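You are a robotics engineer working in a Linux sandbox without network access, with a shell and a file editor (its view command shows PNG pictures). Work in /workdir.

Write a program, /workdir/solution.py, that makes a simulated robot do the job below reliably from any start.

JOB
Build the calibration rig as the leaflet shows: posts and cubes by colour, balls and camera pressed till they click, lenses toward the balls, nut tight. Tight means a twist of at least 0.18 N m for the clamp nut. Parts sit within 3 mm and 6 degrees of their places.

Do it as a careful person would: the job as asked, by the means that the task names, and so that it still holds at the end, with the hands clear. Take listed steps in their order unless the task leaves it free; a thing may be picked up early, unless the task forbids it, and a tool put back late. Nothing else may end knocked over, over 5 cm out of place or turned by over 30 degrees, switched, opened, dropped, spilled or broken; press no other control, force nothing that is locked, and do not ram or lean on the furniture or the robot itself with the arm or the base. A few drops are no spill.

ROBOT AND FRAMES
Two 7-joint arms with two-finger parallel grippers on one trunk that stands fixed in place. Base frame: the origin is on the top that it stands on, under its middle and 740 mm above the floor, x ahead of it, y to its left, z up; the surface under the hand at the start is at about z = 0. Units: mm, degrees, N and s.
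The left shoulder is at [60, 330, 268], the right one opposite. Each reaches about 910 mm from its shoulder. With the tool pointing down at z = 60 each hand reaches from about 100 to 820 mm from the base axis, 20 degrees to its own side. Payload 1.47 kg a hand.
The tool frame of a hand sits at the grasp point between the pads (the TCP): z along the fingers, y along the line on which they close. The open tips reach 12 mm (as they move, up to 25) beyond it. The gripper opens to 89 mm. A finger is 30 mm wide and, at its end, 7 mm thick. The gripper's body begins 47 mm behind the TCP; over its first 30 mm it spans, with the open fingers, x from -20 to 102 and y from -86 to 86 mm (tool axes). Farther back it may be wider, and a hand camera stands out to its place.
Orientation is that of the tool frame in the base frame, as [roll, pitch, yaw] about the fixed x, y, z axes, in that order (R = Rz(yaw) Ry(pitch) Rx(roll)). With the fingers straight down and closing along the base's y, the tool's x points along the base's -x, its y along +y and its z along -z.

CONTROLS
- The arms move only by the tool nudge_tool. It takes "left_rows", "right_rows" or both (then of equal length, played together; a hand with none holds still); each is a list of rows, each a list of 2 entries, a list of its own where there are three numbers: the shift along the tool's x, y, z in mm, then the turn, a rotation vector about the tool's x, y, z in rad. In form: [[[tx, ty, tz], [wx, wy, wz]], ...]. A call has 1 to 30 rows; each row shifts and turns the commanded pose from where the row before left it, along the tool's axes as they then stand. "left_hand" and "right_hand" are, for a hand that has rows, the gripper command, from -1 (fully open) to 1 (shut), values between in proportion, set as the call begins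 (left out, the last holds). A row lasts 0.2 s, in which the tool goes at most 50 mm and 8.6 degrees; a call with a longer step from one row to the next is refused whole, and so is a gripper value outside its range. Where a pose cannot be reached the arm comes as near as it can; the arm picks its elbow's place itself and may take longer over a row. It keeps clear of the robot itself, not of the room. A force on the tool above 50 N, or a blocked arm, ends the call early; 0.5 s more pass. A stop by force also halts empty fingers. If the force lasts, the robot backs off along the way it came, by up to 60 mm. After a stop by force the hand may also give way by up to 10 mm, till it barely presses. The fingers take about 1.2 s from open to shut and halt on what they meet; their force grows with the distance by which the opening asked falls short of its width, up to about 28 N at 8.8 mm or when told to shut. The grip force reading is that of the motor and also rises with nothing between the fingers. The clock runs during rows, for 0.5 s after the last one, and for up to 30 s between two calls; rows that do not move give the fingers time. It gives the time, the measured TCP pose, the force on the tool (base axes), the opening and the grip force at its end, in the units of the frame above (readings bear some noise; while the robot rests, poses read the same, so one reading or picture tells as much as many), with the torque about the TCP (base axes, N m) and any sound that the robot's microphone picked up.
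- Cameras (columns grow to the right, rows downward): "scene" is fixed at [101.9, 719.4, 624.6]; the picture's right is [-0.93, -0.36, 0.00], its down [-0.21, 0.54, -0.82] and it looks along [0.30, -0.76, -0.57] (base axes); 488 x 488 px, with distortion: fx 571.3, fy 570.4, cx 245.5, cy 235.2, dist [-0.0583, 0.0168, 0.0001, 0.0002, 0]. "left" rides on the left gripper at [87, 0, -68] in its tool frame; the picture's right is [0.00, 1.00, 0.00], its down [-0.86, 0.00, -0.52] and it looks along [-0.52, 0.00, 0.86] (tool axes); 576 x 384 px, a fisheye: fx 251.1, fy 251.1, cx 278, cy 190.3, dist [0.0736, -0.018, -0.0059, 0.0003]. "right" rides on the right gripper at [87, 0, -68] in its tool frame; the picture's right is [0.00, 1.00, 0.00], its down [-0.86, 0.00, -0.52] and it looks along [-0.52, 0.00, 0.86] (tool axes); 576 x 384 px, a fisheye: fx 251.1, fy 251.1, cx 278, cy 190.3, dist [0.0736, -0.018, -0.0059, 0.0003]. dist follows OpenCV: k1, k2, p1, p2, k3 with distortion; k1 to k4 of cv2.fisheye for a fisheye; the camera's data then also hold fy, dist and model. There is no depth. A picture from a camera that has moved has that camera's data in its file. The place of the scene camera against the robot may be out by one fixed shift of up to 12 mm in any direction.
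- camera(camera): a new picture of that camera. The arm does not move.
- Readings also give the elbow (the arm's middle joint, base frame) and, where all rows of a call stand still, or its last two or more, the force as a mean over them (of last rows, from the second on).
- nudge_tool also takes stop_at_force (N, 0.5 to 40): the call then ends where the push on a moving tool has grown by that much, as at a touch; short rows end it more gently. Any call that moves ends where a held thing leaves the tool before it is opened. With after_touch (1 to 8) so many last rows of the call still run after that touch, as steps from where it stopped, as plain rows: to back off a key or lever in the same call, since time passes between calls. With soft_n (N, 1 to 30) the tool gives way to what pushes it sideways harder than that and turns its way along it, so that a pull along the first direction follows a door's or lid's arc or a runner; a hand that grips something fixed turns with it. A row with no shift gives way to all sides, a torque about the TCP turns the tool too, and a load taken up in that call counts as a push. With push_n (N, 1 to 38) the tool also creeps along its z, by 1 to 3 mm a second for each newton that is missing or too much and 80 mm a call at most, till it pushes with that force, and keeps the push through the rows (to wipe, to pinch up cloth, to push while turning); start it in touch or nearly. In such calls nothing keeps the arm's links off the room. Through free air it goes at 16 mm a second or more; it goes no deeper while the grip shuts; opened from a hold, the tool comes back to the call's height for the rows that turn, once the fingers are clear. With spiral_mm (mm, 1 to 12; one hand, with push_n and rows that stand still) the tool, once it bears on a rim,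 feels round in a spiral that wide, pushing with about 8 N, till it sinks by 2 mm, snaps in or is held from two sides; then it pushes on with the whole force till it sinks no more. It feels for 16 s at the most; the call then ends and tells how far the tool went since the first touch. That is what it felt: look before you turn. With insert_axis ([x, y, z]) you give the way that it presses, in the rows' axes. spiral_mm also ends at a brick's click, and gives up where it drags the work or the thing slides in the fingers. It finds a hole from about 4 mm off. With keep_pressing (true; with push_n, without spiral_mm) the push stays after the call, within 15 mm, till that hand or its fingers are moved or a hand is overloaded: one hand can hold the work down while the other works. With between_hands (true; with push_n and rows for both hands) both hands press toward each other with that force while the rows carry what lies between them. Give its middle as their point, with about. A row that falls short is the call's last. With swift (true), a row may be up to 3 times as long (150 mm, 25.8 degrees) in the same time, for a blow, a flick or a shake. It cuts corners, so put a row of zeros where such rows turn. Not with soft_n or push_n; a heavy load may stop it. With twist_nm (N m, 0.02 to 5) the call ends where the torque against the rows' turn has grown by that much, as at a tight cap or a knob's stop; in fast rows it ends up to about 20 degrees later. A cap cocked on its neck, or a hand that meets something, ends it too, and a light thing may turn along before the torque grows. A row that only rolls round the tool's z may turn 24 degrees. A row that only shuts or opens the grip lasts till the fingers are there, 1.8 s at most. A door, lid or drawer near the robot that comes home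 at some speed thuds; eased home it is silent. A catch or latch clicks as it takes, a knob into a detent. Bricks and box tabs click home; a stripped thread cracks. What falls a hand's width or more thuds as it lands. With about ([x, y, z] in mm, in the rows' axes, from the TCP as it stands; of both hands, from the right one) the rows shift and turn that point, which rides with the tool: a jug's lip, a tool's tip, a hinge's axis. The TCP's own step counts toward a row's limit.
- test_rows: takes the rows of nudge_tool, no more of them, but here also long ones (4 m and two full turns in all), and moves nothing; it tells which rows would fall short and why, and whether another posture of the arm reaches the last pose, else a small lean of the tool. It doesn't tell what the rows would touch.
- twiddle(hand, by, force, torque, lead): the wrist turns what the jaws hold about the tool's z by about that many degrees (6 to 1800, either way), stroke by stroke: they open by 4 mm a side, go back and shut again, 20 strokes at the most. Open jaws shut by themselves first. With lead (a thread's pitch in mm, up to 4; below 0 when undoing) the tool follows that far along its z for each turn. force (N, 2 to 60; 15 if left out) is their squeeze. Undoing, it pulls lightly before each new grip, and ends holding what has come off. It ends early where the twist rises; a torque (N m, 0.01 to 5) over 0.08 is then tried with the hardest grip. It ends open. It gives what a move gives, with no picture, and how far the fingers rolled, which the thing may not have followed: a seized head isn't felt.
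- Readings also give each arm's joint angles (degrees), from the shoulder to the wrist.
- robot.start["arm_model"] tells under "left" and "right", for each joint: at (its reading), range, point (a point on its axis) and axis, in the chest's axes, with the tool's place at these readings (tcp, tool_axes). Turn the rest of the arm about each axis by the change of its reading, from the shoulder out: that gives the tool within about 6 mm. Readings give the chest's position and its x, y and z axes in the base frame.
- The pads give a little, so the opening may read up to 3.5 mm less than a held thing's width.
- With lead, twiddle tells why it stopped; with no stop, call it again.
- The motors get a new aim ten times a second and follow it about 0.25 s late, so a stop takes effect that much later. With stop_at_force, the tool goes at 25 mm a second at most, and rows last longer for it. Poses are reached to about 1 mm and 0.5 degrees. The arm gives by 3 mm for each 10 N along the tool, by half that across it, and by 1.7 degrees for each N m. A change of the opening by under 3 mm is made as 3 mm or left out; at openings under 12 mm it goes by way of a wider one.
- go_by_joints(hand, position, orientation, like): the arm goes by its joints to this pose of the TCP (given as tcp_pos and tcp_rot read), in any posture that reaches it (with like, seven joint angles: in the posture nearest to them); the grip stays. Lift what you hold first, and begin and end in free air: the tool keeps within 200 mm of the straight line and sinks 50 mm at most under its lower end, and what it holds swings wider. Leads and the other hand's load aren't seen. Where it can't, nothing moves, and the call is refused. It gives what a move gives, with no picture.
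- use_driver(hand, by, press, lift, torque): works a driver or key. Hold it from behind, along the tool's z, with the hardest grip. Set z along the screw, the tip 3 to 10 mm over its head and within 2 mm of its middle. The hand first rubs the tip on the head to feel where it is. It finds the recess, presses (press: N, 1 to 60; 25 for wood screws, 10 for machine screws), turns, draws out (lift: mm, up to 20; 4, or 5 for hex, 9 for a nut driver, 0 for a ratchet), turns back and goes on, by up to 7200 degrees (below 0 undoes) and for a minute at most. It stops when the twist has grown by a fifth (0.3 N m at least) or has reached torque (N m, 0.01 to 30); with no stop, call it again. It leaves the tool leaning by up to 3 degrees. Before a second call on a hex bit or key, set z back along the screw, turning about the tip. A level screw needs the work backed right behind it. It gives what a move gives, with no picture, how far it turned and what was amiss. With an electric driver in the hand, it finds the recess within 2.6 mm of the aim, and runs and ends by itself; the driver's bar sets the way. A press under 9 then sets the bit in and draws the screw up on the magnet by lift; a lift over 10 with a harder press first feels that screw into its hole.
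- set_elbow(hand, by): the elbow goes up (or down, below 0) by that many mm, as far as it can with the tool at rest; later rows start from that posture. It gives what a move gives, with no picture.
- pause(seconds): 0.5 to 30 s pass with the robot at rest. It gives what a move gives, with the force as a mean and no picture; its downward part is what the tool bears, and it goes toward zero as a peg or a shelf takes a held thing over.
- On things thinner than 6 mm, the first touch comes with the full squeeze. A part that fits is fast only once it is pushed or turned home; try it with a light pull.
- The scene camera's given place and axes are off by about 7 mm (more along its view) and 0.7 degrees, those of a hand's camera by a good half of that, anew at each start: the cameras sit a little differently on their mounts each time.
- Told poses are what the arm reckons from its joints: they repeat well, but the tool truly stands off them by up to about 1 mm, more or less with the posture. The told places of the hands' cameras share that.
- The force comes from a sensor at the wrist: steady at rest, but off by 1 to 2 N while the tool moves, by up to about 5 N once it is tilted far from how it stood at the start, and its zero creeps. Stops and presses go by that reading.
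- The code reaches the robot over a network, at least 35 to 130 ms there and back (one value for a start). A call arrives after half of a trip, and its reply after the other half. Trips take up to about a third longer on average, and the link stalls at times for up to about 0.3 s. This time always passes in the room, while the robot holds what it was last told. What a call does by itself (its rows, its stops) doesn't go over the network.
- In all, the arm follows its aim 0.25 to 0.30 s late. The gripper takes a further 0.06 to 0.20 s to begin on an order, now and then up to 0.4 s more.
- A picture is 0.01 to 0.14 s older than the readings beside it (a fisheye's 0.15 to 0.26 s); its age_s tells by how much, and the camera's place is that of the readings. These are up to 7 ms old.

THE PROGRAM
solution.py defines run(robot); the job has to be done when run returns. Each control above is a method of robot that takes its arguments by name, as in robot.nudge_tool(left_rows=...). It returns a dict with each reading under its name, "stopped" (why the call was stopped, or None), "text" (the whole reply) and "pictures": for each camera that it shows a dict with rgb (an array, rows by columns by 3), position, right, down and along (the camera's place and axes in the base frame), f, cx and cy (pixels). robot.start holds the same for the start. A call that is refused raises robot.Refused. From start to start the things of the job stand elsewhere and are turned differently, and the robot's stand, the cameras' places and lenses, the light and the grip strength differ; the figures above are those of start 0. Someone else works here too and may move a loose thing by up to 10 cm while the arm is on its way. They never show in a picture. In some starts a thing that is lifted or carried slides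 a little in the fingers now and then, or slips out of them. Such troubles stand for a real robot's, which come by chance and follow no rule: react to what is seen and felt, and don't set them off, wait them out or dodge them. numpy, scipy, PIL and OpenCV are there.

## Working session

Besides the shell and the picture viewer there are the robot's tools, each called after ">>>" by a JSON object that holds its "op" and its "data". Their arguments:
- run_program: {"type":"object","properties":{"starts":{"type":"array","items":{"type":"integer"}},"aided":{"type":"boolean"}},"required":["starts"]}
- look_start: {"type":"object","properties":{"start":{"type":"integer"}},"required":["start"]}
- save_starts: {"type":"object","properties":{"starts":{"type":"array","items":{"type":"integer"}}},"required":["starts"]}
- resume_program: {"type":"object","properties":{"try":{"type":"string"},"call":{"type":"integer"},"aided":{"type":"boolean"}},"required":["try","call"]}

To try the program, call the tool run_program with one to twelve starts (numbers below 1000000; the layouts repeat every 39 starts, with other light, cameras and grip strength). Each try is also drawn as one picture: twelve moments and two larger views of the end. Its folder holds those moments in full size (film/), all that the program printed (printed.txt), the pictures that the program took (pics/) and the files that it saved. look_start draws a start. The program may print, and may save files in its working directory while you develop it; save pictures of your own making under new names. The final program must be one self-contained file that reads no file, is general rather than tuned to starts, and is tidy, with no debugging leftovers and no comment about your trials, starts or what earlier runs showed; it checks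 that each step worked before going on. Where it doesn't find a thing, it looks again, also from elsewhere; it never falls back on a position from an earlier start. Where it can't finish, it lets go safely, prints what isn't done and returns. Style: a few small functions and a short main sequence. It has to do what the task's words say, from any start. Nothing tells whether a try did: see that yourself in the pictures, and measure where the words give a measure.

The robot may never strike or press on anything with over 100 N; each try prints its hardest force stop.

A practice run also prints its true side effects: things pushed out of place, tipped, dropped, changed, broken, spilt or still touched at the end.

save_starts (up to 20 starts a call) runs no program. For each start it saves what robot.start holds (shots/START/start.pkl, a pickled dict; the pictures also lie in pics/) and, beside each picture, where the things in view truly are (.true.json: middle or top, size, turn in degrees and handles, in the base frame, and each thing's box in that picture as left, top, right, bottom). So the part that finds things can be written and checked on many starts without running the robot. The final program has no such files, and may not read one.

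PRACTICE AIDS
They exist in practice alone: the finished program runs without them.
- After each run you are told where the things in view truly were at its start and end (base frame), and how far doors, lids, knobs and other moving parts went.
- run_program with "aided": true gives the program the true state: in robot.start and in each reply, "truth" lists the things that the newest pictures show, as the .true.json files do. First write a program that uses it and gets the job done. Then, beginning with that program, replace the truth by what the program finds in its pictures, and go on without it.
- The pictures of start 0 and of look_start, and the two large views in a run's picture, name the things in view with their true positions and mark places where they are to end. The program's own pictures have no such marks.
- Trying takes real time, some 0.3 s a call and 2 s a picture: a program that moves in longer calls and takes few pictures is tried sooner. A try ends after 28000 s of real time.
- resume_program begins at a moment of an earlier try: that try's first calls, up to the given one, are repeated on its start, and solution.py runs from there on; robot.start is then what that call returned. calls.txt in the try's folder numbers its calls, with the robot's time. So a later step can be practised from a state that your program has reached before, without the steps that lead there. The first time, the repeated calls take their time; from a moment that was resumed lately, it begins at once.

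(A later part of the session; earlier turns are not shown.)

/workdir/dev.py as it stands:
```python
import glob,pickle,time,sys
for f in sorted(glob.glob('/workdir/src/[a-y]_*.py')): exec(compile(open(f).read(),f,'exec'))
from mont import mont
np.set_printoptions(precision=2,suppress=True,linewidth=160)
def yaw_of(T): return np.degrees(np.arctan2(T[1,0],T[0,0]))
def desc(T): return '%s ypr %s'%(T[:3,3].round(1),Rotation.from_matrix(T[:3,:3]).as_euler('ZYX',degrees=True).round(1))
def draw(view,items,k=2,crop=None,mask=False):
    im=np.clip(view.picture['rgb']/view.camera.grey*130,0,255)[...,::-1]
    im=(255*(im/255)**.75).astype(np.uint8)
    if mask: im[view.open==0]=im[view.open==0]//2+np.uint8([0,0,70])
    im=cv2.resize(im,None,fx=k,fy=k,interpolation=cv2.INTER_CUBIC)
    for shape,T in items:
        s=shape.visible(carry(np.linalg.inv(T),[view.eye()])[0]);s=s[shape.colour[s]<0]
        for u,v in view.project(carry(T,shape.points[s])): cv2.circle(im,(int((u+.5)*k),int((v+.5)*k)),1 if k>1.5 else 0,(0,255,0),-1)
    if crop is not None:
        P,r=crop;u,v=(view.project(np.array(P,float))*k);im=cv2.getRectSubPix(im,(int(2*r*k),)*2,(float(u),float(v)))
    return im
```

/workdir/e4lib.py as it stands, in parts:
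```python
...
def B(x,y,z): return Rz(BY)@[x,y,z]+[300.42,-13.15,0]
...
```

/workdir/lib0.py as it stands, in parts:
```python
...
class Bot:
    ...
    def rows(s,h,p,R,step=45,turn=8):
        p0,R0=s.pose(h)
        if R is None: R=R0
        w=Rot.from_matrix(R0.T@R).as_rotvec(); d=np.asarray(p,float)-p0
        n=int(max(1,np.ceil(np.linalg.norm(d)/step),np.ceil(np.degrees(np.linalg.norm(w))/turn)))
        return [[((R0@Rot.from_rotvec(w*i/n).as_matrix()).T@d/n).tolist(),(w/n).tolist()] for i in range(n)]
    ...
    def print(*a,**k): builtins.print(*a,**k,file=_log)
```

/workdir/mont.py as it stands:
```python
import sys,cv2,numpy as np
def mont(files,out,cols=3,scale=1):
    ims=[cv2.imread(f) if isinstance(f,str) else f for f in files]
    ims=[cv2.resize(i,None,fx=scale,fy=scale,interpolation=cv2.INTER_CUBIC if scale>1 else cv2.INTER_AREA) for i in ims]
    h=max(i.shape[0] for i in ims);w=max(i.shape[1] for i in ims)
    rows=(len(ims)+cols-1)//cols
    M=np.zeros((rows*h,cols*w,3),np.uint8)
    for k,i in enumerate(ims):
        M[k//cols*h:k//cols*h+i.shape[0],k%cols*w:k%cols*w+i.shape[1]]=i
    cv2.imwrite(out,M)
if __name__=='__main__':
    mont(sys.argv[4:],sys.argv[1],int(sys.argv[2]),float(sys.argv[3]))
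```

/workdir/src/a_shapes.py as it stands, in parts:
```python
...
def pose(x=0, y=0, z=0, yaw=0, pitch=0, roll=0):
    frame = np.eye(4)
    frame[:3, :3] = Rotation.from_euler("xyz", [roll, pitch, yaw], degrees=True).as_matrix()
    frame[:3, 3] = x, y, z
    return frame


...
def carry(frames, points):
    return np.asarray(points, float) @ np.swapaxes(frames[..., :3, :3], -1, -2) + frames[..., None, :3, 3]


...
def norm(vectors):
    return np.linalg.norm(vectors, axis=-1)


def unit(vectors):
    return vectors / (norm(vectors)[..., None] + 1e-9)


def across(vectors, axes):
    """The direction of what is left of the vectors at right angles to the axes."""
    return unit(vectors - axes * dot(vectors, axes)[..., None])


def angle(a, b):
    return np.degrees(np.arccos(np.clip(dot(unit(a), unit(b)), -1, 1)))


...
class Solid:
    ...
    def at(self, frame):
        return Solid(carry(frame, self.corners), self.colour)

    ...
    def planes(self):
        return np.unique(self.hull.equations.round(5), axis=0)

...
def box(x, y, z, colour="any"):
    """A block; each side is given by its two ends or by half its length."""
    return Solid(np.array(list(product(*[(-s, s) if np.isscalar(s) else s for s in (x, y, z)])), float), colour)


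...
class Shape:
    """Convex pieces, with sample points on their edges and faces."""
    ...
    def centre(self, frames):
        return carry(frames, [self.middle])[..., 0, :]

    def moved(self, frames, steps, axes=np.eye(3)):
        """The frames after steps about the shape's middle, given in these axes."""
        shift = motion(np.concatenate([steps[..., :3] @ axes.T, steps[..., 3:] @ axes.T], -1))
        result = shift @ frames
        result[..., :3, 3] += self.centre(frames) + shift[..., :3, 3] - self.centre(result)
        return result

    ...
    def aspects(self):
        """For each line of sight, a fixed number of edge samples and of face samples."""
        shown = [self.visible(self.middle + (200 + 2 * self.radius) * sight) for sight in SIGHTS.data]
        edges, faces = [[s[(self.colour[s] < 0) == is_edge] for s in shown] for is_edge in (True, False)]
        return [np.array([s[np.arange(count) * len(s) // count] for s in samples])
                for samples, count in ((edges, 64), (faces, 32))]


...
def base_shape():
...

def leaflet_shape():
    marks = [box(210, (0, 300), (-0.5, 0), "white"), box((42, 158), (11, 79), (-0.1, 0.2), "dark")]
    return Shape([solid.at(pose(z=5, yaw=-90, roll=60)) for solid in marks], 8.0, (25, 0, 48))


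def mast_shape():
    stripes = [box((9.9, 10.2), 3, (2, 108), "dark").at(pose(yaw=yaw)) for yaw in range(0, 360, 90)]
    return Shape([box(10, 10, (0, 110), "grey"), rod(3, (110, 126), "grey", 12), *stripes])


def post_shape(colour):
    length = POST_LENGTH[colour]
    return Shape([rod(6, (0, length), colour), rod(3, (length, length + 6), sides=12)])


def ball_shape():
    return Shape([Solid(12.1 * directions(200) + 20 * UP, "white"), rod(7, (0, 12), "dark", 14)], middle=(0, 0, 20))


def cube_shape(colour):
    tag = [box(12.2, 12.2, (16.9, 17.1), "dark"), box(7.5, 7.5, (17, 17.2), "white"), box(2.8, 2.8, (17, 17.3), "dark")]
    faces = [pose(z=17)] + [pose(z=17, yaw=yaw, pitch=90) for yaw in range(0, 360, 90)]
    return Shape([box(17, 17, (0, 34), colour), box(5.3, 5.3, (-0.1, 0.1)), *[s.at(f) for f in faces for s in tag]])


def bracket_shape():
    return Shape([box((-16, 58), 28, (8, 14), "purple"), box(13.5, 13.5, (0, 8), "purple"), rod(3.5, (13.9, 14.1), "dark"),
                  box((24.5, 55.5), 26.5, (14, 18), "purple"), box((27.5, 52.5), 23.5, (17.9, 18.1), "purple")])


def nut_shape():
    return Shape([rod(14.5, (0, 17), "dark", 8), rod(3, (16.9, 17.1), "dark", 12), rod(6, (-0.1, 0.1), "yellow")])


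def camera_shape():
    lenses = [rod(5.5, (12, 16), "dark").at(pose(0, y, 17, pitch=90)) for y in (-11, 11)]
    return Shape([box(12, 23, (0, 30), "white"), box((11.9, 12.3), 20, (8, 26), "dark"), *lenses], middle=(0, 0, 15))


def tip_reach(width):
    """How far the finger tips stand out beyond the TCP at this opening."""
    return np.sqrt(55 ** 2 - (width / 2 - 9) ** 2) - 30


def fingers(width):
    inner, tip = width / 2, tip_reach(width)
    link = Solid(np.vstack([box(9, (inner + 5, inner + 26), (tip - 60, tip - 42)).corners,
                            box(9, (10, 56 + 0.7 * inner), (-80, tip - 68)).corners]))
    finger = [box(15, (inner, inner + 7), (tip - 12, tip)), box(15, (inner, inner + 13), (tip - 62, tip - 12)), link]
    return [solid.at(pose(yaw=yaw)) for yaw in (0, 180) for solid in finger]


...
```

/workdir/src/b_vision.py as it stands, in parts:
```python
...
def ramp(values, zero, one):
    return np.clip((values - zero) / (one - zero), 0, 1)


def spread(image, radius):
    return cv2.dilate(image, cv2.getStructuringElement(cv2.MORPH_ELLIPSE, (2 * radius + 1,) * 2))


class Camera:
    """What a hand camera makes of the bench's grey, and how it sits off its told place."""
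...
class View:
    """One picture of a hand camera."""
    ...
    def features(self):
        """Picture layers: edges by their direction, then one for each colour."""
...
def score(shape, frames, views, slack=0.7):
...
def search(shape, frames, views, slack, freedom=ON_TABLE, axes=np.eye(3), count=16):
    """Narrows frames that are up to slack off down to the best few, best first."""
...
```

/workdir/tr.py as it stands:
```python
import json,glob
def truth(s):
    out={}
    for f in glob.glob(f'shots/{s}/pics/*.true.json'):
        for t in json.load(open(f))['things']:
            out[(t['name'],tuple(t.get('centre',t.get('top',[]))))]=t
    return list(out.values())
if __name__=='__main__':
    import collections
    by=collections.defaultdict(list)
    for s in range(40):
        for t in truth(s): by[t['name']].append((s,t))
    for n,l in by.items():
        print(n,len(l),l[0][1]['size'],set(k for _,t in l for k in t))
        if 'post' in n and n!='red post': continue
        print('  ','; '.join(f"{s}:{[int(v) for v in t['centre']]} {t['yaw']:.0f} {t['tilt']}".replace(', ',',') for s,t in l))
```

View /workdir/tmp/a.png

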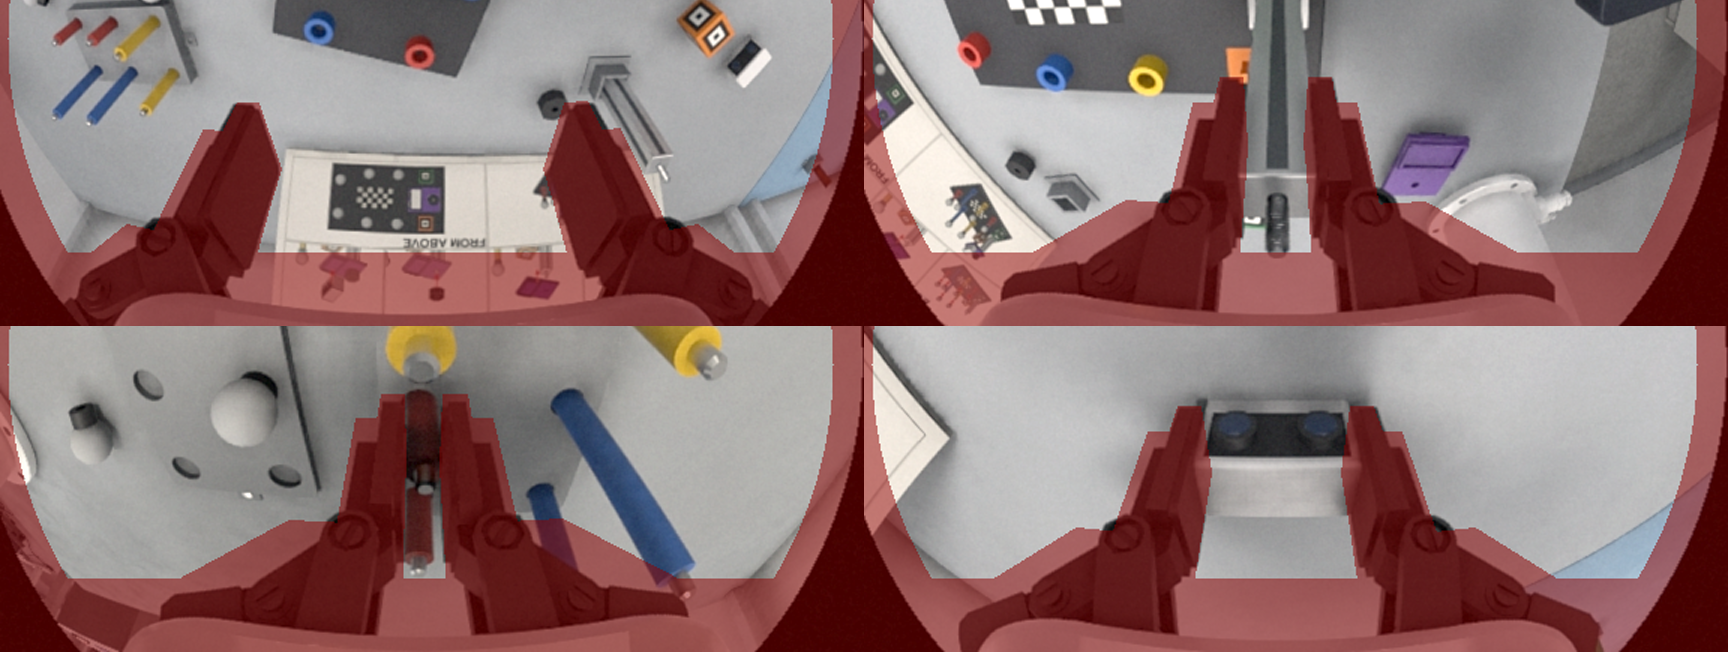

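```bash
cd /workdir && python - <<'E'
s=open('src/a_shapes.py').read()
s=s.replace("(tip - 60, tip - 42)","(tip - 60, tip - 40)").replace("(10, 56 + 0.7 * inner), (-80, tip - 68)","(10, 52 + 0.85 * inner), (-80, tip - 69)")
open('src/a_shapes.py','w').write(s)
E
cat > t2.py <<'E'
from dev import *
from tr import truth
LF,BS=leaflet_shape(),base_shape()
t=time.time();LF.aspects;BS.aspects;print('aspects',time.time()-t,len(LF.points),len(BS.points))
def grid(shape,step,yaws):
    xy=np.array(list(product(np.arange(100,760,step),np.arange(-500,500,step))))
    F=np.array([pose(yaw=y) for y in yaws])
    F=np.tile(F,(len(xy),1,1,1));F[...,:2,3]+=xy[:,None]
    return F.reshape(-1,4,4)
ims=[]
for s in range(int(sys.argv[1]),int(sys.argv[2])):
    st=pickle.load(open(f'shots/{s}/start.pkl','rb'))
    V=[View(st['pictures'][h],Camera(st['pictures'][h]),89) for h in ('left','right')]
    t=time.time()
    F=search(LF,grid(LF,24,range(-90,91,10)),V[:1],12);sc=score(LF,F,V[:1]);L=fit(LF,F[0],V[:1],np.array([5,5,2,1,1,3.]))
    t1=time.time()-t
    G=search(BS,grid(BS,24,range(0,360,12)),V[:1],12);sb=score(BS,G,V[:1]);B=fit(BS,G[0],V[:1],np.array([5,5,2,1,1,3.]))
    tb=[x for x in truth(s) if x['name']=='rig base'][0]
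    far=lambda F,sc:max([c for f,c in zip(F,sc) if norm(f[:3,3]-F[0][:3,3])>40]+[-1])
    print(s,'leaf',L[:3,3].round(),round(yaw_of(L)),'%.2f %.2f/%.2f'%(sc[0],score(LF,L[None],V[:1])[0],far(F,sc)),'base err',(B[:2,3]-tb['centre'][:2]).round(),round((yaw_of(B)-tb['yaw']+180)%360-180),'%.2f %.2f/%.2f'%(sb[0],score(BS,B[None],V[:1])[0],far(G,sb)),'t %.1f %.1f'%(t1,time.time()-t-t1))
    ims.append(draw(V[0],[(LF,L),(BS,B)],1.6))
mont(ims,'tmp/a%s.png'%sys.argv[1],5,.4)
E
OMP_NUM_THREADS=1 python t2.py 0 20 > tmp/o1 2>&1 & OMP_NUM_THREADS=1 python t2.py 20 39 > tmp/o2 2>&1; wait; cat tmp/o1 tmp/o2
```

```text
aspects 1.4686291217803955 904 3077
0 leaf [564.  60.  -0.] -4 0.27 0.22/0.19 base err [-2. -2.] 0 0.58 0.53/0.07 t 0.4 0.3
1 leaf [ 490. -516.    1.] -90 0.21 0.21/0.20 base err [3. 5.] 0 0.52 0.55/0.04 t 0.3 0.3
2 leaf [518. 112.   0.] 3 0.37 0.37/0.17 base err [-3. -3.] 1 0.54 0.51/0.04 t 0.3 0.3
3 leaf [571.  10.  -0.] 2 0.38 0.33/0.15 base err [-7.  2.] 0 0.41 0.49/0.08 t 0.3 0.3
4 leaf [479.  66.   1.] 2 0.33 0.23/0.21 base err [4. 4.] 0 0.50 0.53/0.07 t 0.3 0.4
5 leaf [535. 160.   3.] -6 0.36 0.34/0.19 base err [4. 6.] 1 0.44 0.39/0.07 t 0.3 0.4
6 leaf [562. -51.   1.] -2 0.33 0.33/0.17 base err [-3.  1.] 0 0.27 0.26/0.07 t 0.3 0.3
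7 leaf [ 523. -110.   -2.] 0 0.41 0.37/0.19 base err [-5.  1.] 1 0.39 0.39/0.07 t 0.3 0.3
8 leaf [497. 227.  -5.] -2 0.33 0.49/0.22 base err [2. 5.] 0 0.45 0.45/0.04 t 0.2 0.3
9 leaf [592.  14.  -2.] -1 0.29 0.23/0.13 base err [ 4. -3.] 0 0.55 0.54/0.05 t 0.3 0.3
10 leaf [577. 204.  -3.] -3 0.37 0.30/0.25 base err [ 6. -0.] 0 0.54 0.55/0.04 t 0.3 0.3
11 leaf [ 574. -117.    1.] 0 0.34 0.31/0.16 base err [-3.  5.] 0 0.50 0.49/0.04 t 0.2 0.3
12 leaf [487. -31.  -4.] -12 0.31 0.30/0.21 base err [5. 3.] 0 0.25 0.46/0.07 t 0.2 0.3
13 leaf [553. 105.  -1.] -7 0.32 0.28/0.21 base err [4. 3.] 0 0.49 0.55/0.06 t 0.3 0.3
14 leaf [459. 106.  -4.] -3 0.43 0.42/0.23 base err [ 4. -4.] 0 0.39 0.44/0.04 t 0.3 0.3
15 leaf [524.  58.   0.] 2 0.55 0.52/0.24 base err [10. -3.] 0 0.49 0.42/0.09 t 0.3 0.3
16 leaf [559. 100.  -4.] 1 0.29 0.29/0.18 base err [-1. -5.] -1 0.45 0.55/0.03 t 0.3 0.3
17 leaf [510.  36.   1.] 46 0.39 0.27/0.19 base err [-2.  3.] 0 0.50 0.48/0.05 t 0.3 0.3
18 leaf [598.  50.   2.] -2 0.19 0.11/0.11 base err [ 7. -6.] 0 0.44 0.48/0.05 t 0.3 0.3
19 leaf [519. 138.  -2.] -1 0.31 0.29/0.25 base err [5. 1.] -1 0.39 0.55/0.05 t 0.3 0.3
aspects 1.472590446472168 904 3077
20 leaf [553.  23.  -4.] 4 0.30 0.43/0.19 base err [-1. -2.] 0 0.38 0.44/0.07 t 0.4 0.3
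21 leaf [598.   1.   2.] 0 0.31 0.31/0.31 base err [7. 2.] 0 0.47 0.45/0.08 t 0.3 0.3
22 leaf [511. -82.   1.] -10 0.36 0.35/0.13 base err [3. 4.] -1 0.54 0.54/0.07 t 0.3 0.3
23 leaf [540.  47.   4.] -2 0.44 0.42/0.17 base err [1. 4.] 0 0.30 0.26/0.14 t 0.3 0.4
24 leaf [ 502. -237.   -1.] -5 0.52 0.52/0.16 base err [-2. -3.] 0 0.57 0.56/0.07 t 0.3 0.4
25 leaf [563. 143.  -3.] -3 0.37 0.36/0.24 base err [ 3. -2.] 0 0.37 0.52/0.06 t 0.3 0.3
26 leaf [512.  82.  -0.] 1 0.44 0.43/0.28 base err [-2. -3.] 0 0.46 0.46/0.07 t 0.3 0.3
27 leaf [590.  45.  -4.] 1 0.31 0.34/0.19 base err [ 3. -1.] 0 0.20 0.16/0.08 t 0.3 0.3
28 leaf [538.  90.   1.] 0 0.37 0.36/0.16 base err [ 4. -0.] -1 0.48 0.46/0.08 t 0.3 0.3
29 leaf [551.  62.  -3.] 6 0.42 0.43/0.23 base err [2. 6.] 0 0.52 0.55/0.07 t 0.3 0.3
30 leaf [514.  44.  -0.] -2 0.35 0.34/0.17 base err [-1.  1.] 0 0.29 0.36/0.06 t 0.3 0.3
31 leaf [553. -49.   0.] 0 0.32 0.31/0.15 base err [ 3. -2.] 0 0.51 0.50/0.08 t 0.3 0.3
32 leaf [571. -13.  -4.] -5 0.36 0.39/0.21 base err [7. 3.] 0 0.52 0.56/0.07 t 0.3 0.3
33 leaf [440.  58.  -4.] -7 0.44 0.46/0.22 base err [ 8. -0.] 0 0.48 0.57/0.08 t 0.3 0.3
34 leaf [556. 177.  -1.] -4 0.38 0.35/0.17 base err [-3.  0.] 0 0.55 0.56/0.11 t 0.3 0.3
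35 leaf [ 488. -112.    2.] 7 0.37 0.36/0.17 base err [-3. -5.] 0 0.40 0.35/0.07 t 0.3 0.3
36 leaf [530.  22.  -1.] -1 0.37 0.37/0.18 base err [7. 0.] 0 0.55 0.54/0.08 t 0.3 0.3
37 leaf [559. -79.   4.] 1 0.44 0.49/0.26 base err [-6. -5.] 0 0.50 0.50/0.00 t 0.3 0.3
38 leaf [586. -42.   1.] 0 0.36 0.36/0.17 base err [2. 5.] -1 0.55 0.56/0.06 t 0.3 0.3
```

```bash
cd /workdir && cat > t3.py <<'E'
from dev import *
LF=leaflet_shape()
ims=[]
for s,T in ((1,pose(525,60,0,0)),(18,pose(598,50,2,-2))):
    st=pickle.load(open(f'shots/{s}/start.pkl','rb'))
    v=View(st['pictures']['left'],Camera(st['pictures']['left']),89)
    F=LF.moved(np.tile(T,(3000,1,1)),np.random.uniform(-1,1,(3000,6))*[60,60,0,0,0,10])
    F=search(LF,F,[v],6,np.array([1,1,.4,0,0,1]));print(desc(F[0]),score(LF,F[:1],[v]))
    ims.append(draw(v,[(LF,F[0])],1.5))
    ims.append(cv2.resize(cv2.cvtColor(v.features[:8].max(0),cv2.COLOR_GRAY2BGR),None,fx=1.5,fy=1.5))
mont(ims,'tmp/a.png',2)
E
python t3.py
```

```text
[549.  106.9  -2.9] ypr [1.7 0.  0. ] [0.29]
[587.4  52.9  -0.2] ypr [-2.3  0.   0. ] [0.32]
```

View /workdir/tmp/a.png

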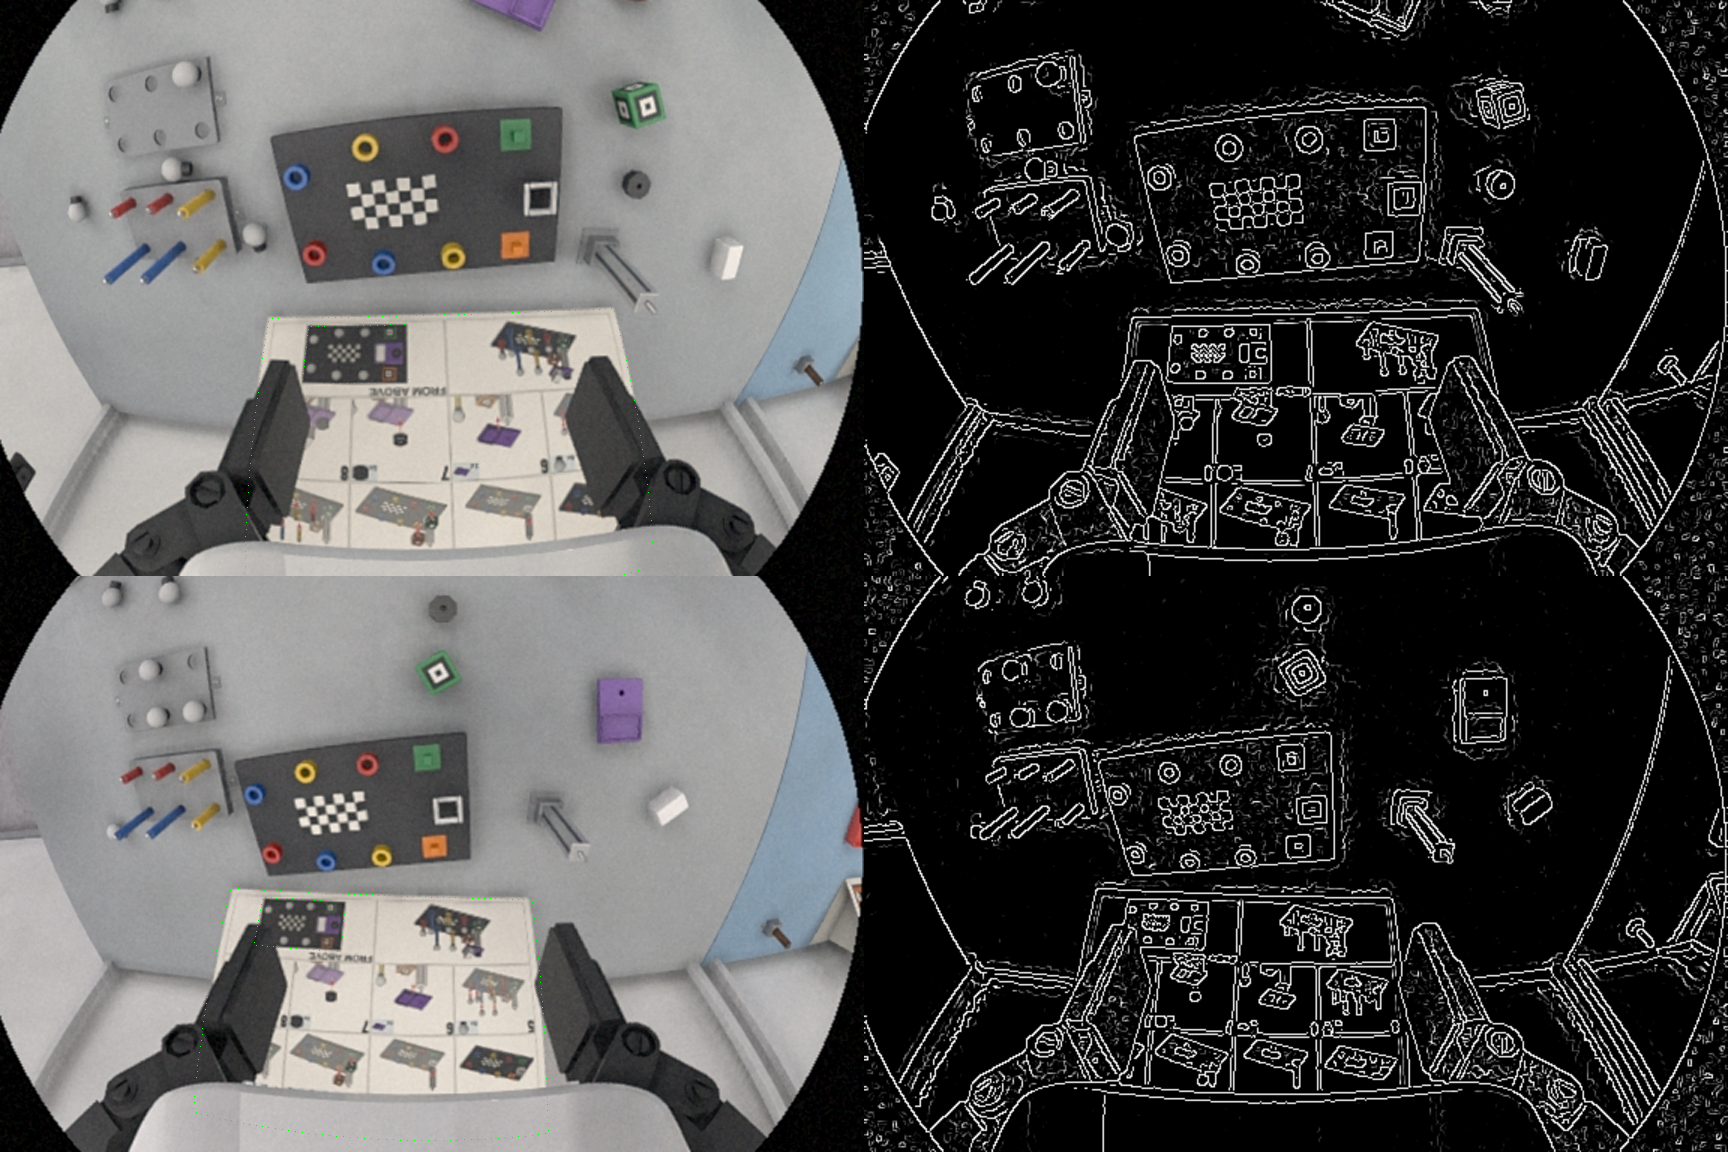

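```bash
cd /workdir && python - <<'E'
s=open('src/a_shapes.py').read()
a=s.index('def leaflet_shape');b=s.index('def mast_shape')
s=s[:a]+'''def leaflet_shape():
    """The lowest strip of the leaning sheet, with its two pictures."""
    marks = [box(210, (0, 93), (-0.5, 0), "white"), box((42, 158), (11, 79), (0, 0.3), "dark"),
             box((-200, 0), (7.5, 94), (-0.1, 0.1), "white"), box((0, 200), (7.5, 94), (-0.1, 0.1), "white")]
    return Shape([solid.at(pose(z=5, yaw=-90, roll=60)) for solid in marks], 8.0)


'''+s[b:]
s=s.replace('''        return [np.array([s[np.arange(count) * len(s) // count] for s in samples])
                for samples, count in ((edges, 64), (faces, 32))]
''','''        return np.array([self.select(s, 64) for s in edges]), np.array([self.select(s, 32) for s in faces])

    def select(self, samples, count):
        """An even choice of the samples in which the rarer colours get a larger share."""
        share = np.cumsum(np.bincount(self.colour[samples] + 1)[self.colour[samples] + 1] ** -0.6)
        return samples[np.searchsorted(share, (np.arange(count) + 0.5) * share[-1] / count)]
''')
open('src/a_shapes.py','w').write(s)
s=open('t2.py').read()
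s=s.replace("range(-90,91,10)),V[:1],12)","range(-90,91,8)),V[:1],10,np.array([1,1,.4,0,0,1]),count=32)").replace("grid(LF,24","grid(LF,20")
s=s.replace("'base err',(B[:2,3]-tb['centre'][:2]).round(),round((yaw_of(B)-tb['yaw']+180)%360-180),'%.2f %.2f/%.2f'%(sb[0],score(BS,B[None],V[:1])[0],far(G,sb)),'t %.1f %.1f'%(t1,time.time()-t-t1))","end=' | ')")
open('t2.py','w').write(s)
E
OMP_NUM_THREADS=1 python t2.py 0 20 > tmp/o1 2>&1 & OMP_NUM_THREADS=1 python t2.py 20 39 > tmp/o2 2>&1; wait; cat tmp/o1 tmp/o2 | tr -s ' '
```

```text
aspects 1.5087172985076904 1193 3077
0 leaf [562. 58. -2.] -2 0.41 0.32/0.36 | 1 leaf [548. 105. -3.] 2 0.39 0.32/0.34 | 2 leaf [517. 112. 2.] 3 0.40 0.35/0.30 | 3 leaf [569. 15. 5.] 2 0.37 0.33/0.31 | 4 leaf [482. 66. -6.] 1 0.41 0.38/0.28 | 5 leaf [533. 154. 4.] -6 0.38 0.34/0.29 | 6 leaf [562. -51. 2.] -2 0.37 0.30/0.36 | 7 leaf [ 523. -109. -2.] 0 0.42 0.38/0.28 | 8 leaf [496. 229. -2.] -2 0.44 0.39/0.20 | 9 leaf [587. 18. 1.] -1 0.40 0.29/0.23 | 10 leaf [580. 203. -6.] -3 0.39 0.28/0.37 | 11 leaf [ 575. -115. -1.] -1 0.35 0.29/0.28 | 12 leaf [488. -30. -6.] -12 0.29 0.29/0.24 | 13 leaf [556. 104. -5.] -7 0.37 0.29/0.37 | 14 leaf [459. 105. -4.] -3 0.31 0.32/0.23 | 15 leaf [524. 60. 2.] 2 0.34 0.24/0.25 | 16 leaf [ 451. -449. -7.] 90 0.33 0.28/0.32 | 17 leaf [508. 37. 1.] 47 0.31 0.27/0.04 | 18 leaf [589. 51. -3.] -1 0.36 0.34/0.25 | 19 leaf [522. 137. -7.] -1 0.35 0.36/0.21 | aspects 1.5346636772155762 1193 3077
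20 leaf [ 476. -419. -4.] 90 0.30 0.29/0.27 | 21 leaf [601. -1. -3.] -1 0.35 0.25/0.27 | 22 leaf [453. 433. 0.] -90 0.36 0.33/0.35 | 23 leaf [542. 46. -0.] -2 0.39 0.33/0.37 | 24 leaf [ 501. -237. 2.] -5 0.44 0.37/0.38 | 25 leaf [562. 143. -2.] -2 0.35 0.34/0.32 | 26 leaf [487. 464. 4.] -90 0.39 0.35/0.36 | 27 leaf [592. 44. -6.] 1 0.39 0.34/0.24 | 28 leaf [537. 93. 3.] 0 0.31 0.26/0.18 | 29 leaf [552. 61. -7.] 5 0.43 0.35/0.16 | 30 leaf [511. 47. 6.] -1 0.26 0.24/0.24 | 31 leaf [554. -56. -2.] 0 0.41 0.32/0.33 | 32 leaf [571. -14. -4.] -5 0.37 0.31/0.34 | 33 leaf [439. 58. -3.] -7 0.44 0.37/0.27 | 34 leaf [ 477. -416. -5.] 90 0.33 0.31/0.33 | 35 leaf [408. 435. -3.] -90 0.38 0.35/0.31 | 36 leaf [531. 24. -3.] -1 0.36 0.33/0.21 | 37 leaf [452. 489. 7.] -90 0.36 0.35/0.35 | 38 leaf [587. -40. -1.] -1 0.40 0.33/0.35 | 
```

```bash
cd /workdir && cat > src/c_plan.py <<'E'


# ---------------------------------------------------------------- parts and grips

DOWN = pose(pitch=180)
PLAY = 16
# Where on the pads a part may sit: off their middle, back from their tips, and what that costs.
PAD_SPOTS = [(0, 20, 0), (0, 13, 0.2), (0, 9, 0.5), (0, 6, 1), (0, 4, 3),
             (8, 7, 1), (-8, 7, 1), (11.5, 3.5, 4), (-11.5, 3.5, 4)]


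@dataclass(eq=False)
class Kind:
    """A sort of part: its seats on the base, how deep it goes in, and how it lies and is held."""
    name: str
    shape: Shape
    seats: list
    depth: float
    symmetry: int
    hold: tuple
    jaws: tuple = ((0, 0),)
    rests: tuple = ((0, 0),)
    falls: tuple = ((90, 0),)
    finish: str = ""

    @cached_property
    def turns(self):
        return np.array([pose(yaw=360 * k / self.symmetry) for k in range(self.symmetry)])

    def stances(self, rests, step=20):
        """The part at rest on z = 0 with its middle over the origin, by pitch and roll, at all yaws."""
        frames = np.array([pose(yaw=yaw, pitch=pitch, roll=roll) for pitch, roll in rests
                           for yaw in np.arange(0, 360 if pitch % 180 else 360 / self.symmetry, step)])
        frames[:, :2, 3] = -self.shape.centre(frames)[:, :2]
        frames[:, 2, 3] = -carry(frames, self.shape.corners)[..., 2].min(1)
        return frames

    @cached_property
    def grips(self):
        """Tool poses in the part's frame, with the width held and a cost for each."""
        grips = []
        for yaw, roll in self.jaws:
            jaw = pose(*self.hold, yaw=yaw, roll=roll)
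            span = carry(np.linalg.inv(jaw), self.shape.corners)[:, 1]
            width = np.ptp(span).round(1)
            grips += [(jaw @ pose(pitch=pitch) @ pose(-aside, span.max() - width / 2, back - tip_reach(width)), width, cost)
                      for pitch in range(0, 360, 10) for aside, back, cost in PAD_SPOTS]
        return [np.array(column) for column in zip(*grips)]


ROUND = 24
MAST = Kind("mast", mast_shape(), [pose(MAST_X, 0, PLATE_TOP)], 22, 4, (0, 0, 92))
CUBES = [Kind(f"{colour} cube", cube_shape(colour), [pose(*xy, PLATE_TOP)], 12, 4, (0, 0, 21), falls=((90, 0), (180, 0)))
         for colour, xy in PEGS.items()]
POSTS = [Kind(f"{colour} post", post_shape(colour), [pose(*xy, PLATE_TOP) for xy in SOCKETS[colour]], 12, ROUND,
              (0, 0, POST_LENGTH[colour] - 12)) for colour in ("blue", "yellow", "red")]
BALL = Kind("ball", ball_shape(), [pose(*xy, PLATE_TOP + POST_LENGTH[c]) for c in SOCKETS for xy in SOCKETS[c]], 6, ROUND,
            (0, 0, 20), jaws=[(0, roll) for roll in (0, 40, -40, 75, -75)], rests=((77, 0), (0, 0), (100, 0)),
            falls=((140, 0),), finish="click")
BRACKET = Kind("bracket", bracket_shape(), [pose(MAST_X, 0, 114)], 16, 1, (8, 0, 11), jaws=((0, 0), (180, 0)),
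               falls=((180, 0),))
NUT = Kind("nut", nut_shape(), [pose(MAST_X, 0, 128)], 10, 8, (0, 0, 12), jaws=((22.5, 0),), falls=((90, 0), (180, 0)),
           finish="twist")
CAMERA = Kind("camera", camera_shape(), [pose(MAST_X + 40, 0, 128)], 4, 1, (0, 0, 20),
              jaws=((0, 0), (180, 0), (0, 90), (0, -90)), falls=((90, 0), (-90, 0), (180, 0), (0, 90), (0, -90)),
              finish="click")
ORDER = [MAST, *CUBES, *POSTS, BALL, BRACKET, NUT, CAMERA]
BASE, LEAFLET = base_shape(), leaflet_shape()
TRAY = Shape([box(68, 42, (0, 7), "grey"),
              *[rod(8.2, (6.9, 7.1)).at(pose(x, y)) for x in (-52, 0, 52) for y in (-28, 28)]])


# ---------------------------------------------------------------- room to move

SHOULDER = dict(left=np.array([60.0, 330, 268]), right=np.array([60.0, -330, 268]))
OTHER = dict(left="right", right="left")
TRUNK = [rod(48, (0, 115)).at(pose(-15)), box((-130, 62), 27, (0, 115)), box((-150, 10), 22, (0, 600))]
ARM_FEET = [solid.at(pose(x, y)) for x, y, _ in SHOULDER.values() for solid in (rod(64, (0, 14)), rod(54, (0, 200)))]
RACK = [box(68, 42, (0, 17)), box(81, 8, (0, 6))]
STAND = [box(23, 23, (0, 4)), box(15, 15, (0, 21))]
EASEL = [box((x - 2, x + 10), 212, (0, 23 + 1.73 * x)) for x in range(0, 160, 10)] + [box((160, 260), 212, (0, 265))]
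WALL = box((250, 600), 1500, (0, 900))


class Heights:
    """The tops of all things on a grid, grown sideways and upward by a ladder of margins."""
    CORNER, CELL, SIZE = np.array([-400, -950]), 2, (700, 950)
    MARGINS = [(2, 1), (6, 2), (18, 12), (50, 50), (70, 65)]

    def __init__(self, solids):
        tops = np.zeros(self.SIZE, np.float32)
        for solid in sorted(solids, key=lambda solid: solid.corners[:, 2].max()):
            outline = ((solid.corners[:, :2] - self.CORNER) / self.CELL)[:, ::-1].round().astype(np.int32)
            cv2.fillConvexPoly(tops, cv2.convexHull(outline), solid.corners[:, 2].max())
        self.tops = np.stack([spread(tops, side // self.CELL) + up for side, up in self.MARGINS])

    def gap(self, points, margin):
        """How far the points lie above the tops."""
        cells = np.clip((points[..., :2] - self.CORNER) / self.CELL + 0.5, 0, np.subtract(self.SIZE, 1)).astype(int)
        return points[..., 2] - self.tops[margin, cells[..., 0], cells[..., 1]]


def shell(solids, spacing):
    """Points all over the solids' surfaces."""
    points = []
    for solid in solids:
        ends = zip(solid.corners.min(0), solid.corners.max(0))
        grid = np.array(list(product(*[np.linspace(low, high, int((high - low) / spacing) + 2) for low, high in ends])))
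        outside = (grid @ solid.planes[:, :3].T + solid.planes[:, 3]).max(1)
        points += [solid.corners, grid[(outside < 0.1) & (outside > -0.6 * spacing)]]
    return np.unique(np.vstack(points).round(2), axis=0)


@lru_cache
def hand_points(width):
    """Points on a hand that closes to this width, with the margin that each has to keep."""
    wide = min(width + PLAY, 89)
    tips = shell(fingers(width) + fingers(wide), 12)
    points = np.vstack([tips, shell(HAND, 19)])
    return points, (points[:, 2] < -20).astype(int)


def arm_shape(hand, places, pointing):
    """Wrist point, forearm direction and the side the hand is offset to, with the elbow up."""
    side = across((places - SHOULDER[hand]) * (1, 1, 0), pointing)
    for _ in range(5):
        wrist = places - 247 * pointing - 76 * side
        line = wrist - SHOULDER[hand]
        dip = np.arccos(np.clip((norm(line) ** 2 + 351.2 ** 2 - 297.7 ** 2) / (702.4 * norm(line)), -1, 1)) + 0.22
        forearm = unit(line) * np.cos(dip)[:, None] - across(UP, unit(line)) * np.sin(dip)[:, None]
        side = across(forearm, pointing)
    return wrist, forearm, side


def arm_cost(hand, tools, heights):
    """How awkward the tool poses are for this arm; infinite where it can't or mustn't go."""
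    places, pointing = tools[:, :3, 3], tools[:, :3, 2]
    wrist, forearm, side = arm_shape(hand, places, pointing)
    line = wrist - SHOULDER[hand]
    bend, roll = angle(forearm, pointing), angle(side, tools[:, :3, 0])
    twist = angle(np.cross(forearm, pointing), np.cross(UP, line))
    limb = np.stack([places, places - 120 * pointing, wrist + 76 * side, wrist, wrist - 100 * forearm, wrist - 200 * forearm])
    apart = norm((limb - SHOULDER[OTHER[hand]])[..., :2]).min(0)
    strain = np.stack([ramp(norm(line[:, :2]), 230, 150), ramp(norm(line), 520, 615), ramp(bend, 30, 12), ramp(bend, 120, 150),
                       ramp(twist, 60, 100), ramp(roll, 60, 160), ramp(apart, 280, 200),
                       ramp(heights.gap(limb[2:], 3).min(0), 30, 0)])
    return np.where(strain.max(0) < 1, (strain ** 2).sum(0), np.inf)


def tool_cost(tools, widths, heights, hands):
    """For each hand, what it costs to put the tool at these poses; infinite where it would touch."""
    tilt, slant = angle(tools[:, :3, 2], -UP), abs(90 - angle(tools[:, :3, 1], UP))
    cost = np.full((len(hands), len(tools)), np.inf)
    for width in np.unique(widths):
        tips = carry(tools, fingers(width)[0].corners * (1, 0, 1))
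        fair = np.flatnonzero((widths == width) & (tilt < 62) & (slant < 10) & (tips[..., 2].min(1) > 1))
        cost[:, fair] = [arm_cost(hand, tools[fair], heights) for hand in hands]
        fair = fair[np.isfinite(cost[:, fair]).any(0)]
        points, margins = hand_points(width)
        for batch in np.array_split(fair, len(fair) // 1000 + 1):
            placed = carry(tools[batch], points)
            touch, near = [heights.gap(placed, margins + more).min(1) < 0 for more in (0, 1)]
            cost[:, batch] += np.where(touch, np.inf, 0.6 * near)
    return cost + (tilt / 40) ** 2 + tilt / 60 + slant / 4


def grip_cost(kind, frames, heights, hands, grips):
    """The cost of holding the part at these frames, by frame, hand, turn of the part and grip."""
    tools = (frames[:, None] @ kind.turns)[:, :, None] @ grips[0]
    level = (tools[..., 2, 2] < -0.4) & (abs(tools[..., 2, 1]) < 0.2)
    cost = np.full((len(hands), *level.shape), np.inf)
    cost[:, level] = tool_cost(tools[level], np.broadcast_to(grips[1], level.shape)[level], heights, hands)
    return np.swapaxes(cost, 0, 1) + grips[2] / 2


def free_spots(kind, near, heights):
    """A few bare places on the bench between the arms, close to the given one but apart."""
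    spots = np.array(list(product(range(160, 520, 15), range(-330, 331, 15), [0])), float)
    ring = rod(kind.shape.radius + 5, (13,)).corners
    room = sum((heights.gap(spots[:, None] + ring * (k, k, 1), 2) > 0).all(1) / 2 ** k for k in (0, 0.5, 1, 1.5, 2, 3))
    chosen = []
    for spot in spots[np.argsort(norm(spots - near) - 300 * room)]:
        bare = (heights.gap(spot + np.vstack([ring, ring * (0.4, 0.4, 1)]), 2) > 0).all()
        if bare and all(norm(spot - other) > 130 for other in chosen):
            chosen.append(spot)
    return chosen[:3]


@dataclass
class Plan:
    """Take the part with this grip at source and carry it to target: its seat, or a place to grip it anew."""
    hand: str
    grip: np.ndarray
    width: float
    source: np.ndarray
    target: np.ndarray
    seated: bool
    cost: float


def plan_move(kind, frame, seat, heights, hands, grips, noise=0.0):
    """The cheapest way to the seat; where no grip serves both ends, the first leg of one by way of the bench."""
    frames = np.array([frame, seat])
    costs = grip_cost(kind, frames, heights, hands, grips)
    costs[0] += np.random.default_rng(int(100 * noise)).uniform(0, noise, costs[0].shape)
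    if kind.finish == "twist":
        costs[1][..., (grips[0][:, 2, 2] > -0.995) | (norm(grips[0][:, :2, 3]) > 3)] = np.inf
    legs = np.zeros(1)
    if not (costs.min(2).sum(0) < 7).any():
        stances = kind.stances(kind.rests[:1] + kind.falls * (kind is not BALL), 45)
        rests = np.array([pose(*spot) @ stance for spot in free_spots(kind, frame[:3, 3], heights) for stance in stances])
        frames = np.concatenate([frames, rests.reshape(-1, 4, 4)])
        costs = np.concatenate([costs, grip_cost(kind, frames[2:], heights, hands, grips)])
        legs = np.array([0] + [np.inf] * len(rests))
        for _ in range(3):
            onward = (costs[1:].min(2) + legs[:, None, None]).min(0)
            legs[1:] = (costs[2:].min(2) + onward).min((1, 2)) + 2
    total = costs[0].min(1) + costs[1:].min(2) + legs[:, None, None] + 0.3 * np.arange(len(hands))[:, None]
    end, hand, grip = np.unravel_index(total.argmin(), total.shape)
    source, target = [frames[k] @ kind.turns[costs[k, hand, :, grip].argmin()] for k in (0, end + 1)]
    return Plan(hands[hand], grips[0][grip], grips[1][grip], source, target, end == 0, total.min())


def to_polar(hand, tool):
    """Bearing, distance and height from the shoulder, the tool's lean as seen from there, and the wrist's roll."""
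    x, y, _ = tool[:3, 3] - SHOULDER[hand]
    bearing, side = np.arctan2(y, x), arm_shape(hand, tool[None, :3, 3], tool[None, :3, 2])[2][0]
    lean = Rotation.from_rotvec(-bearing * UP).apply(tool[:3, 2])
    return np.array([bearing, np.hypot(x, y), tool[2, 3], *lean, np.arctan2(-side @ tool[:3, 1], side @ tool[:3, 0])])


def from_polar(hand, rows):
    bearing, distance, height, roll = rows[:, [0, 1, 2, 6]].T
    places = np.stack([distance * np.cos(bearing), distance * np.sin(bearing), height], 1) + SHOULDER[hand] * (1, 1, 0)
    pointing = unit(Rotation.from_rotvec(bearing[:, None] * UP).apply(rows[:, 3:6]))
    side = arm_shape(hand, places, pointing)[2]
    front = side * np.cos(roll)[:, None] + np.cross(pointing, side) * np.sin(roll)[:, None]
    tools = np.tile(np.eye(4), (len(rows), 1, 1))
    tools[:, :3] = np.stack([front, np.cross(pointing, front), pointing, places], -1)
    return tools


def route(hand, start, goal, heights, points):
    """Tool poses that go up, round the shoulder and over all things, and come down on the goal."""
    first, last = to_polar(hand, start), to_polar(hand, goal)
    count = int(max(abs(last - first) * (10, 0.025, 0.025, 8, 8, 8, 6))) + 2
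    middle, sweep = np.linspace(first, last, count), min(abs(last - first)[0], 3) / 2
    middle[:, 1] = np.maximum(middle[:, 1] * np.cos(sweep) / np.cos(np.linspace(-sweep, sweep, count)), 280 * (count > 3))
    legs = [np.linspace(a, b, int(abs(b - a)[1] / 35 + 1.9)) for a, b in ((first, middle[0]), (middle[-1], last))]
    tools = from_polar(hand, np.vstack([legs[0], middle[1:-1], legs[1]]))
    lift = maximum_filter1d(np.clip(15 - heights.gap(carry(tools, points), 2).min(1), 0, None), 3)
    tools[:, 2, 3] = np.minimum(tools[:, 2, 3] + lift, 400)
    return [*tools, goal]
E
cat > t4.py <<'E'
from dev import *
import re
for l in open('runs/009_start0/log.txt'):
    if l.startswith('travel'):
        j,p,r=[eval(x) for x in re.findall(r'\[[^\]]*\]',l)[:3]]
        T=pose(*p,*r[::-1])
        for h in SHOULDER:
            w,f,s=arm_shape(h,T[None,:3,3],T[None,:3,2]);q=to_polar(h,T)
            if abs(np.degrees(abs(q[0]))-abs(j[0]+j[2]))<15: print(h,j,angle(f,T[:3,2]),np.degrees(q[6]).round(),abs(from_polar(h,q[None])[0]-T).max().round(4))
B=pose(300,-13,0,-16)
t=time.time();H=Heights(TRUNK+ARM_FEET+[s.at(B) for s in BASE.solids]+[s.at(pose(562,60,0,-2)) for s in EASEL+[WALL]]);print('H',time.time()-t,len(hand_points(24.)[0]))
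for yaw in range(0,360,45):
    t=time.time();F=pose(180,-200,0,yaw)@BALL.stances([(77,0)])[0]
    P=plan_move(BALL,F,B@BALL.seats[0],H,['right','left'],BALL.grips)
    print(yaw,P.hand,P.seated,'%.1f'%P.cost,P.width,'tilts',angle((P.source@P.grip)[:3,2],-UP).round(),angle((P.target@P.grip)[:3,2],-UP).round(),BALL.shape.centre(np.linalg.inv(P.grip)),P.target[:3,3],'%.1fs'%(time.time()-t))
E
OMP_NUM_THREADS=1 python t4.py
```

```text
left [18.7, -5.3, 3.1, 127.7, 0.4, 57.8, -68.5] [57.96] 68.0 0.0
left [39.0, -26.3, 25.1, 144.4, 12.4, 60.0, -50.8] [59.01] 40.0 0.0
right [39.0, -26.3, 25.1, 144.4, 12.4, 60.0, -50.8] [58.22] 175.0 0.0
left [14.0, -43.2, -22.6, 146.6, -15.8, 75.2, -88.8] [72.78] 105.0 0.0
right [-9.8, -22.6, 16.5, 150.1, 7.6, 51.7, -89.2] [51.51] -83.0 0.0
left [10.6, -27.8, 41.0, 148.9, 22.2, 55.0, -54.8] [51.58] -152.0 0.0
right [10.6, -27.8, 41.0, 148.9, 22.2, 55.0, -54.8] [51.63] -37.0 0.0
right [-6.0, -20.5, 21.1, 148.0, 9.4, 51.6, -82.0] [51.22] -75.0 0.0
left [4.4, -18.7, 37.7, 144.1, 14.4, 51.5, -58.6] [53.06] -147.0 0.0
right [4.4, -18.7, 37.7, 144.1, 14.4, 51.5, -58.6] [50.24] -47.0 0.0
right [-8.8, -10.2, 14.5, 139.4, 3.1, 50.4, -86.5] [50.56] -84.0 0.0
left [5.1, -5.0, 30.7, 133.8, 3.0, 50.5, -56.5] [55.46] -141.0 0.0
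right [5.1, -5.0, 30.7, 133.8, 3.0, 50.5, -56.5] [50.59] -54.0 0.0
right [0.2, -36.5, 8.1, 160.5, 6.0, 56.0, -86.5] [55.98] -82.0 0.0
left [10.4, -18.1, 32.0, 144.5, 12.1, 51.2, -56.8] [53.43] -148.0 0.0
right [10.4, -18.1, 32.0, 144.5, 12.1, 51.2, -56.8] [50.33] -47.0 0.0
right [-5.5, -40.3, -6.9, 147.2, -5.1, 72.9, -98.9] [72.83] -104.0 0.0
H 0.16975927352905273 1142
0 right True 4.6 24.1 tilts 37.0 40.0 [ 8.   -0.   17.92] [419.65  -5.7   58.  ] 0.3s
45 right True 4.9 24.1 tilts 27.0 50.0 [ 8.   -0.   17.92] [419.65  -5.7   58.  ] 0.2s
90 right True 5.0 24.1 tilts 27.0 50.0 [ 8.   -0.   17.92] [419.65  -5.7   58.  ] 0.2s
135 right True 5.0 24.1 tilts 37.0 40.0 [ 8.   -0.   17.92] [419.65  -5.7   58.  ] 0.2s
180 right False 9.2 33.1 tilts 21.0 21.0 [ 8.   -4.53 17.48] [ 356.22 -238.78    7.51] 1.4s
225 right False 9.1 24.1 tilts 13.0 13.0 [ 0.   -0.   18.92] [ 325.   -160.51    7.51] 1.3s
270 right False 9.1 24.1 tilts 13.0 13.0 [ 0.   -0.   18.92] [ 449.49 -225.      7.51] 1.4s
315 right True 5.1 24.1 tilts 37.0 40.0 [ 8.   -0.   17.92] [419.65  -5.7   58.  ] 0.2s
```

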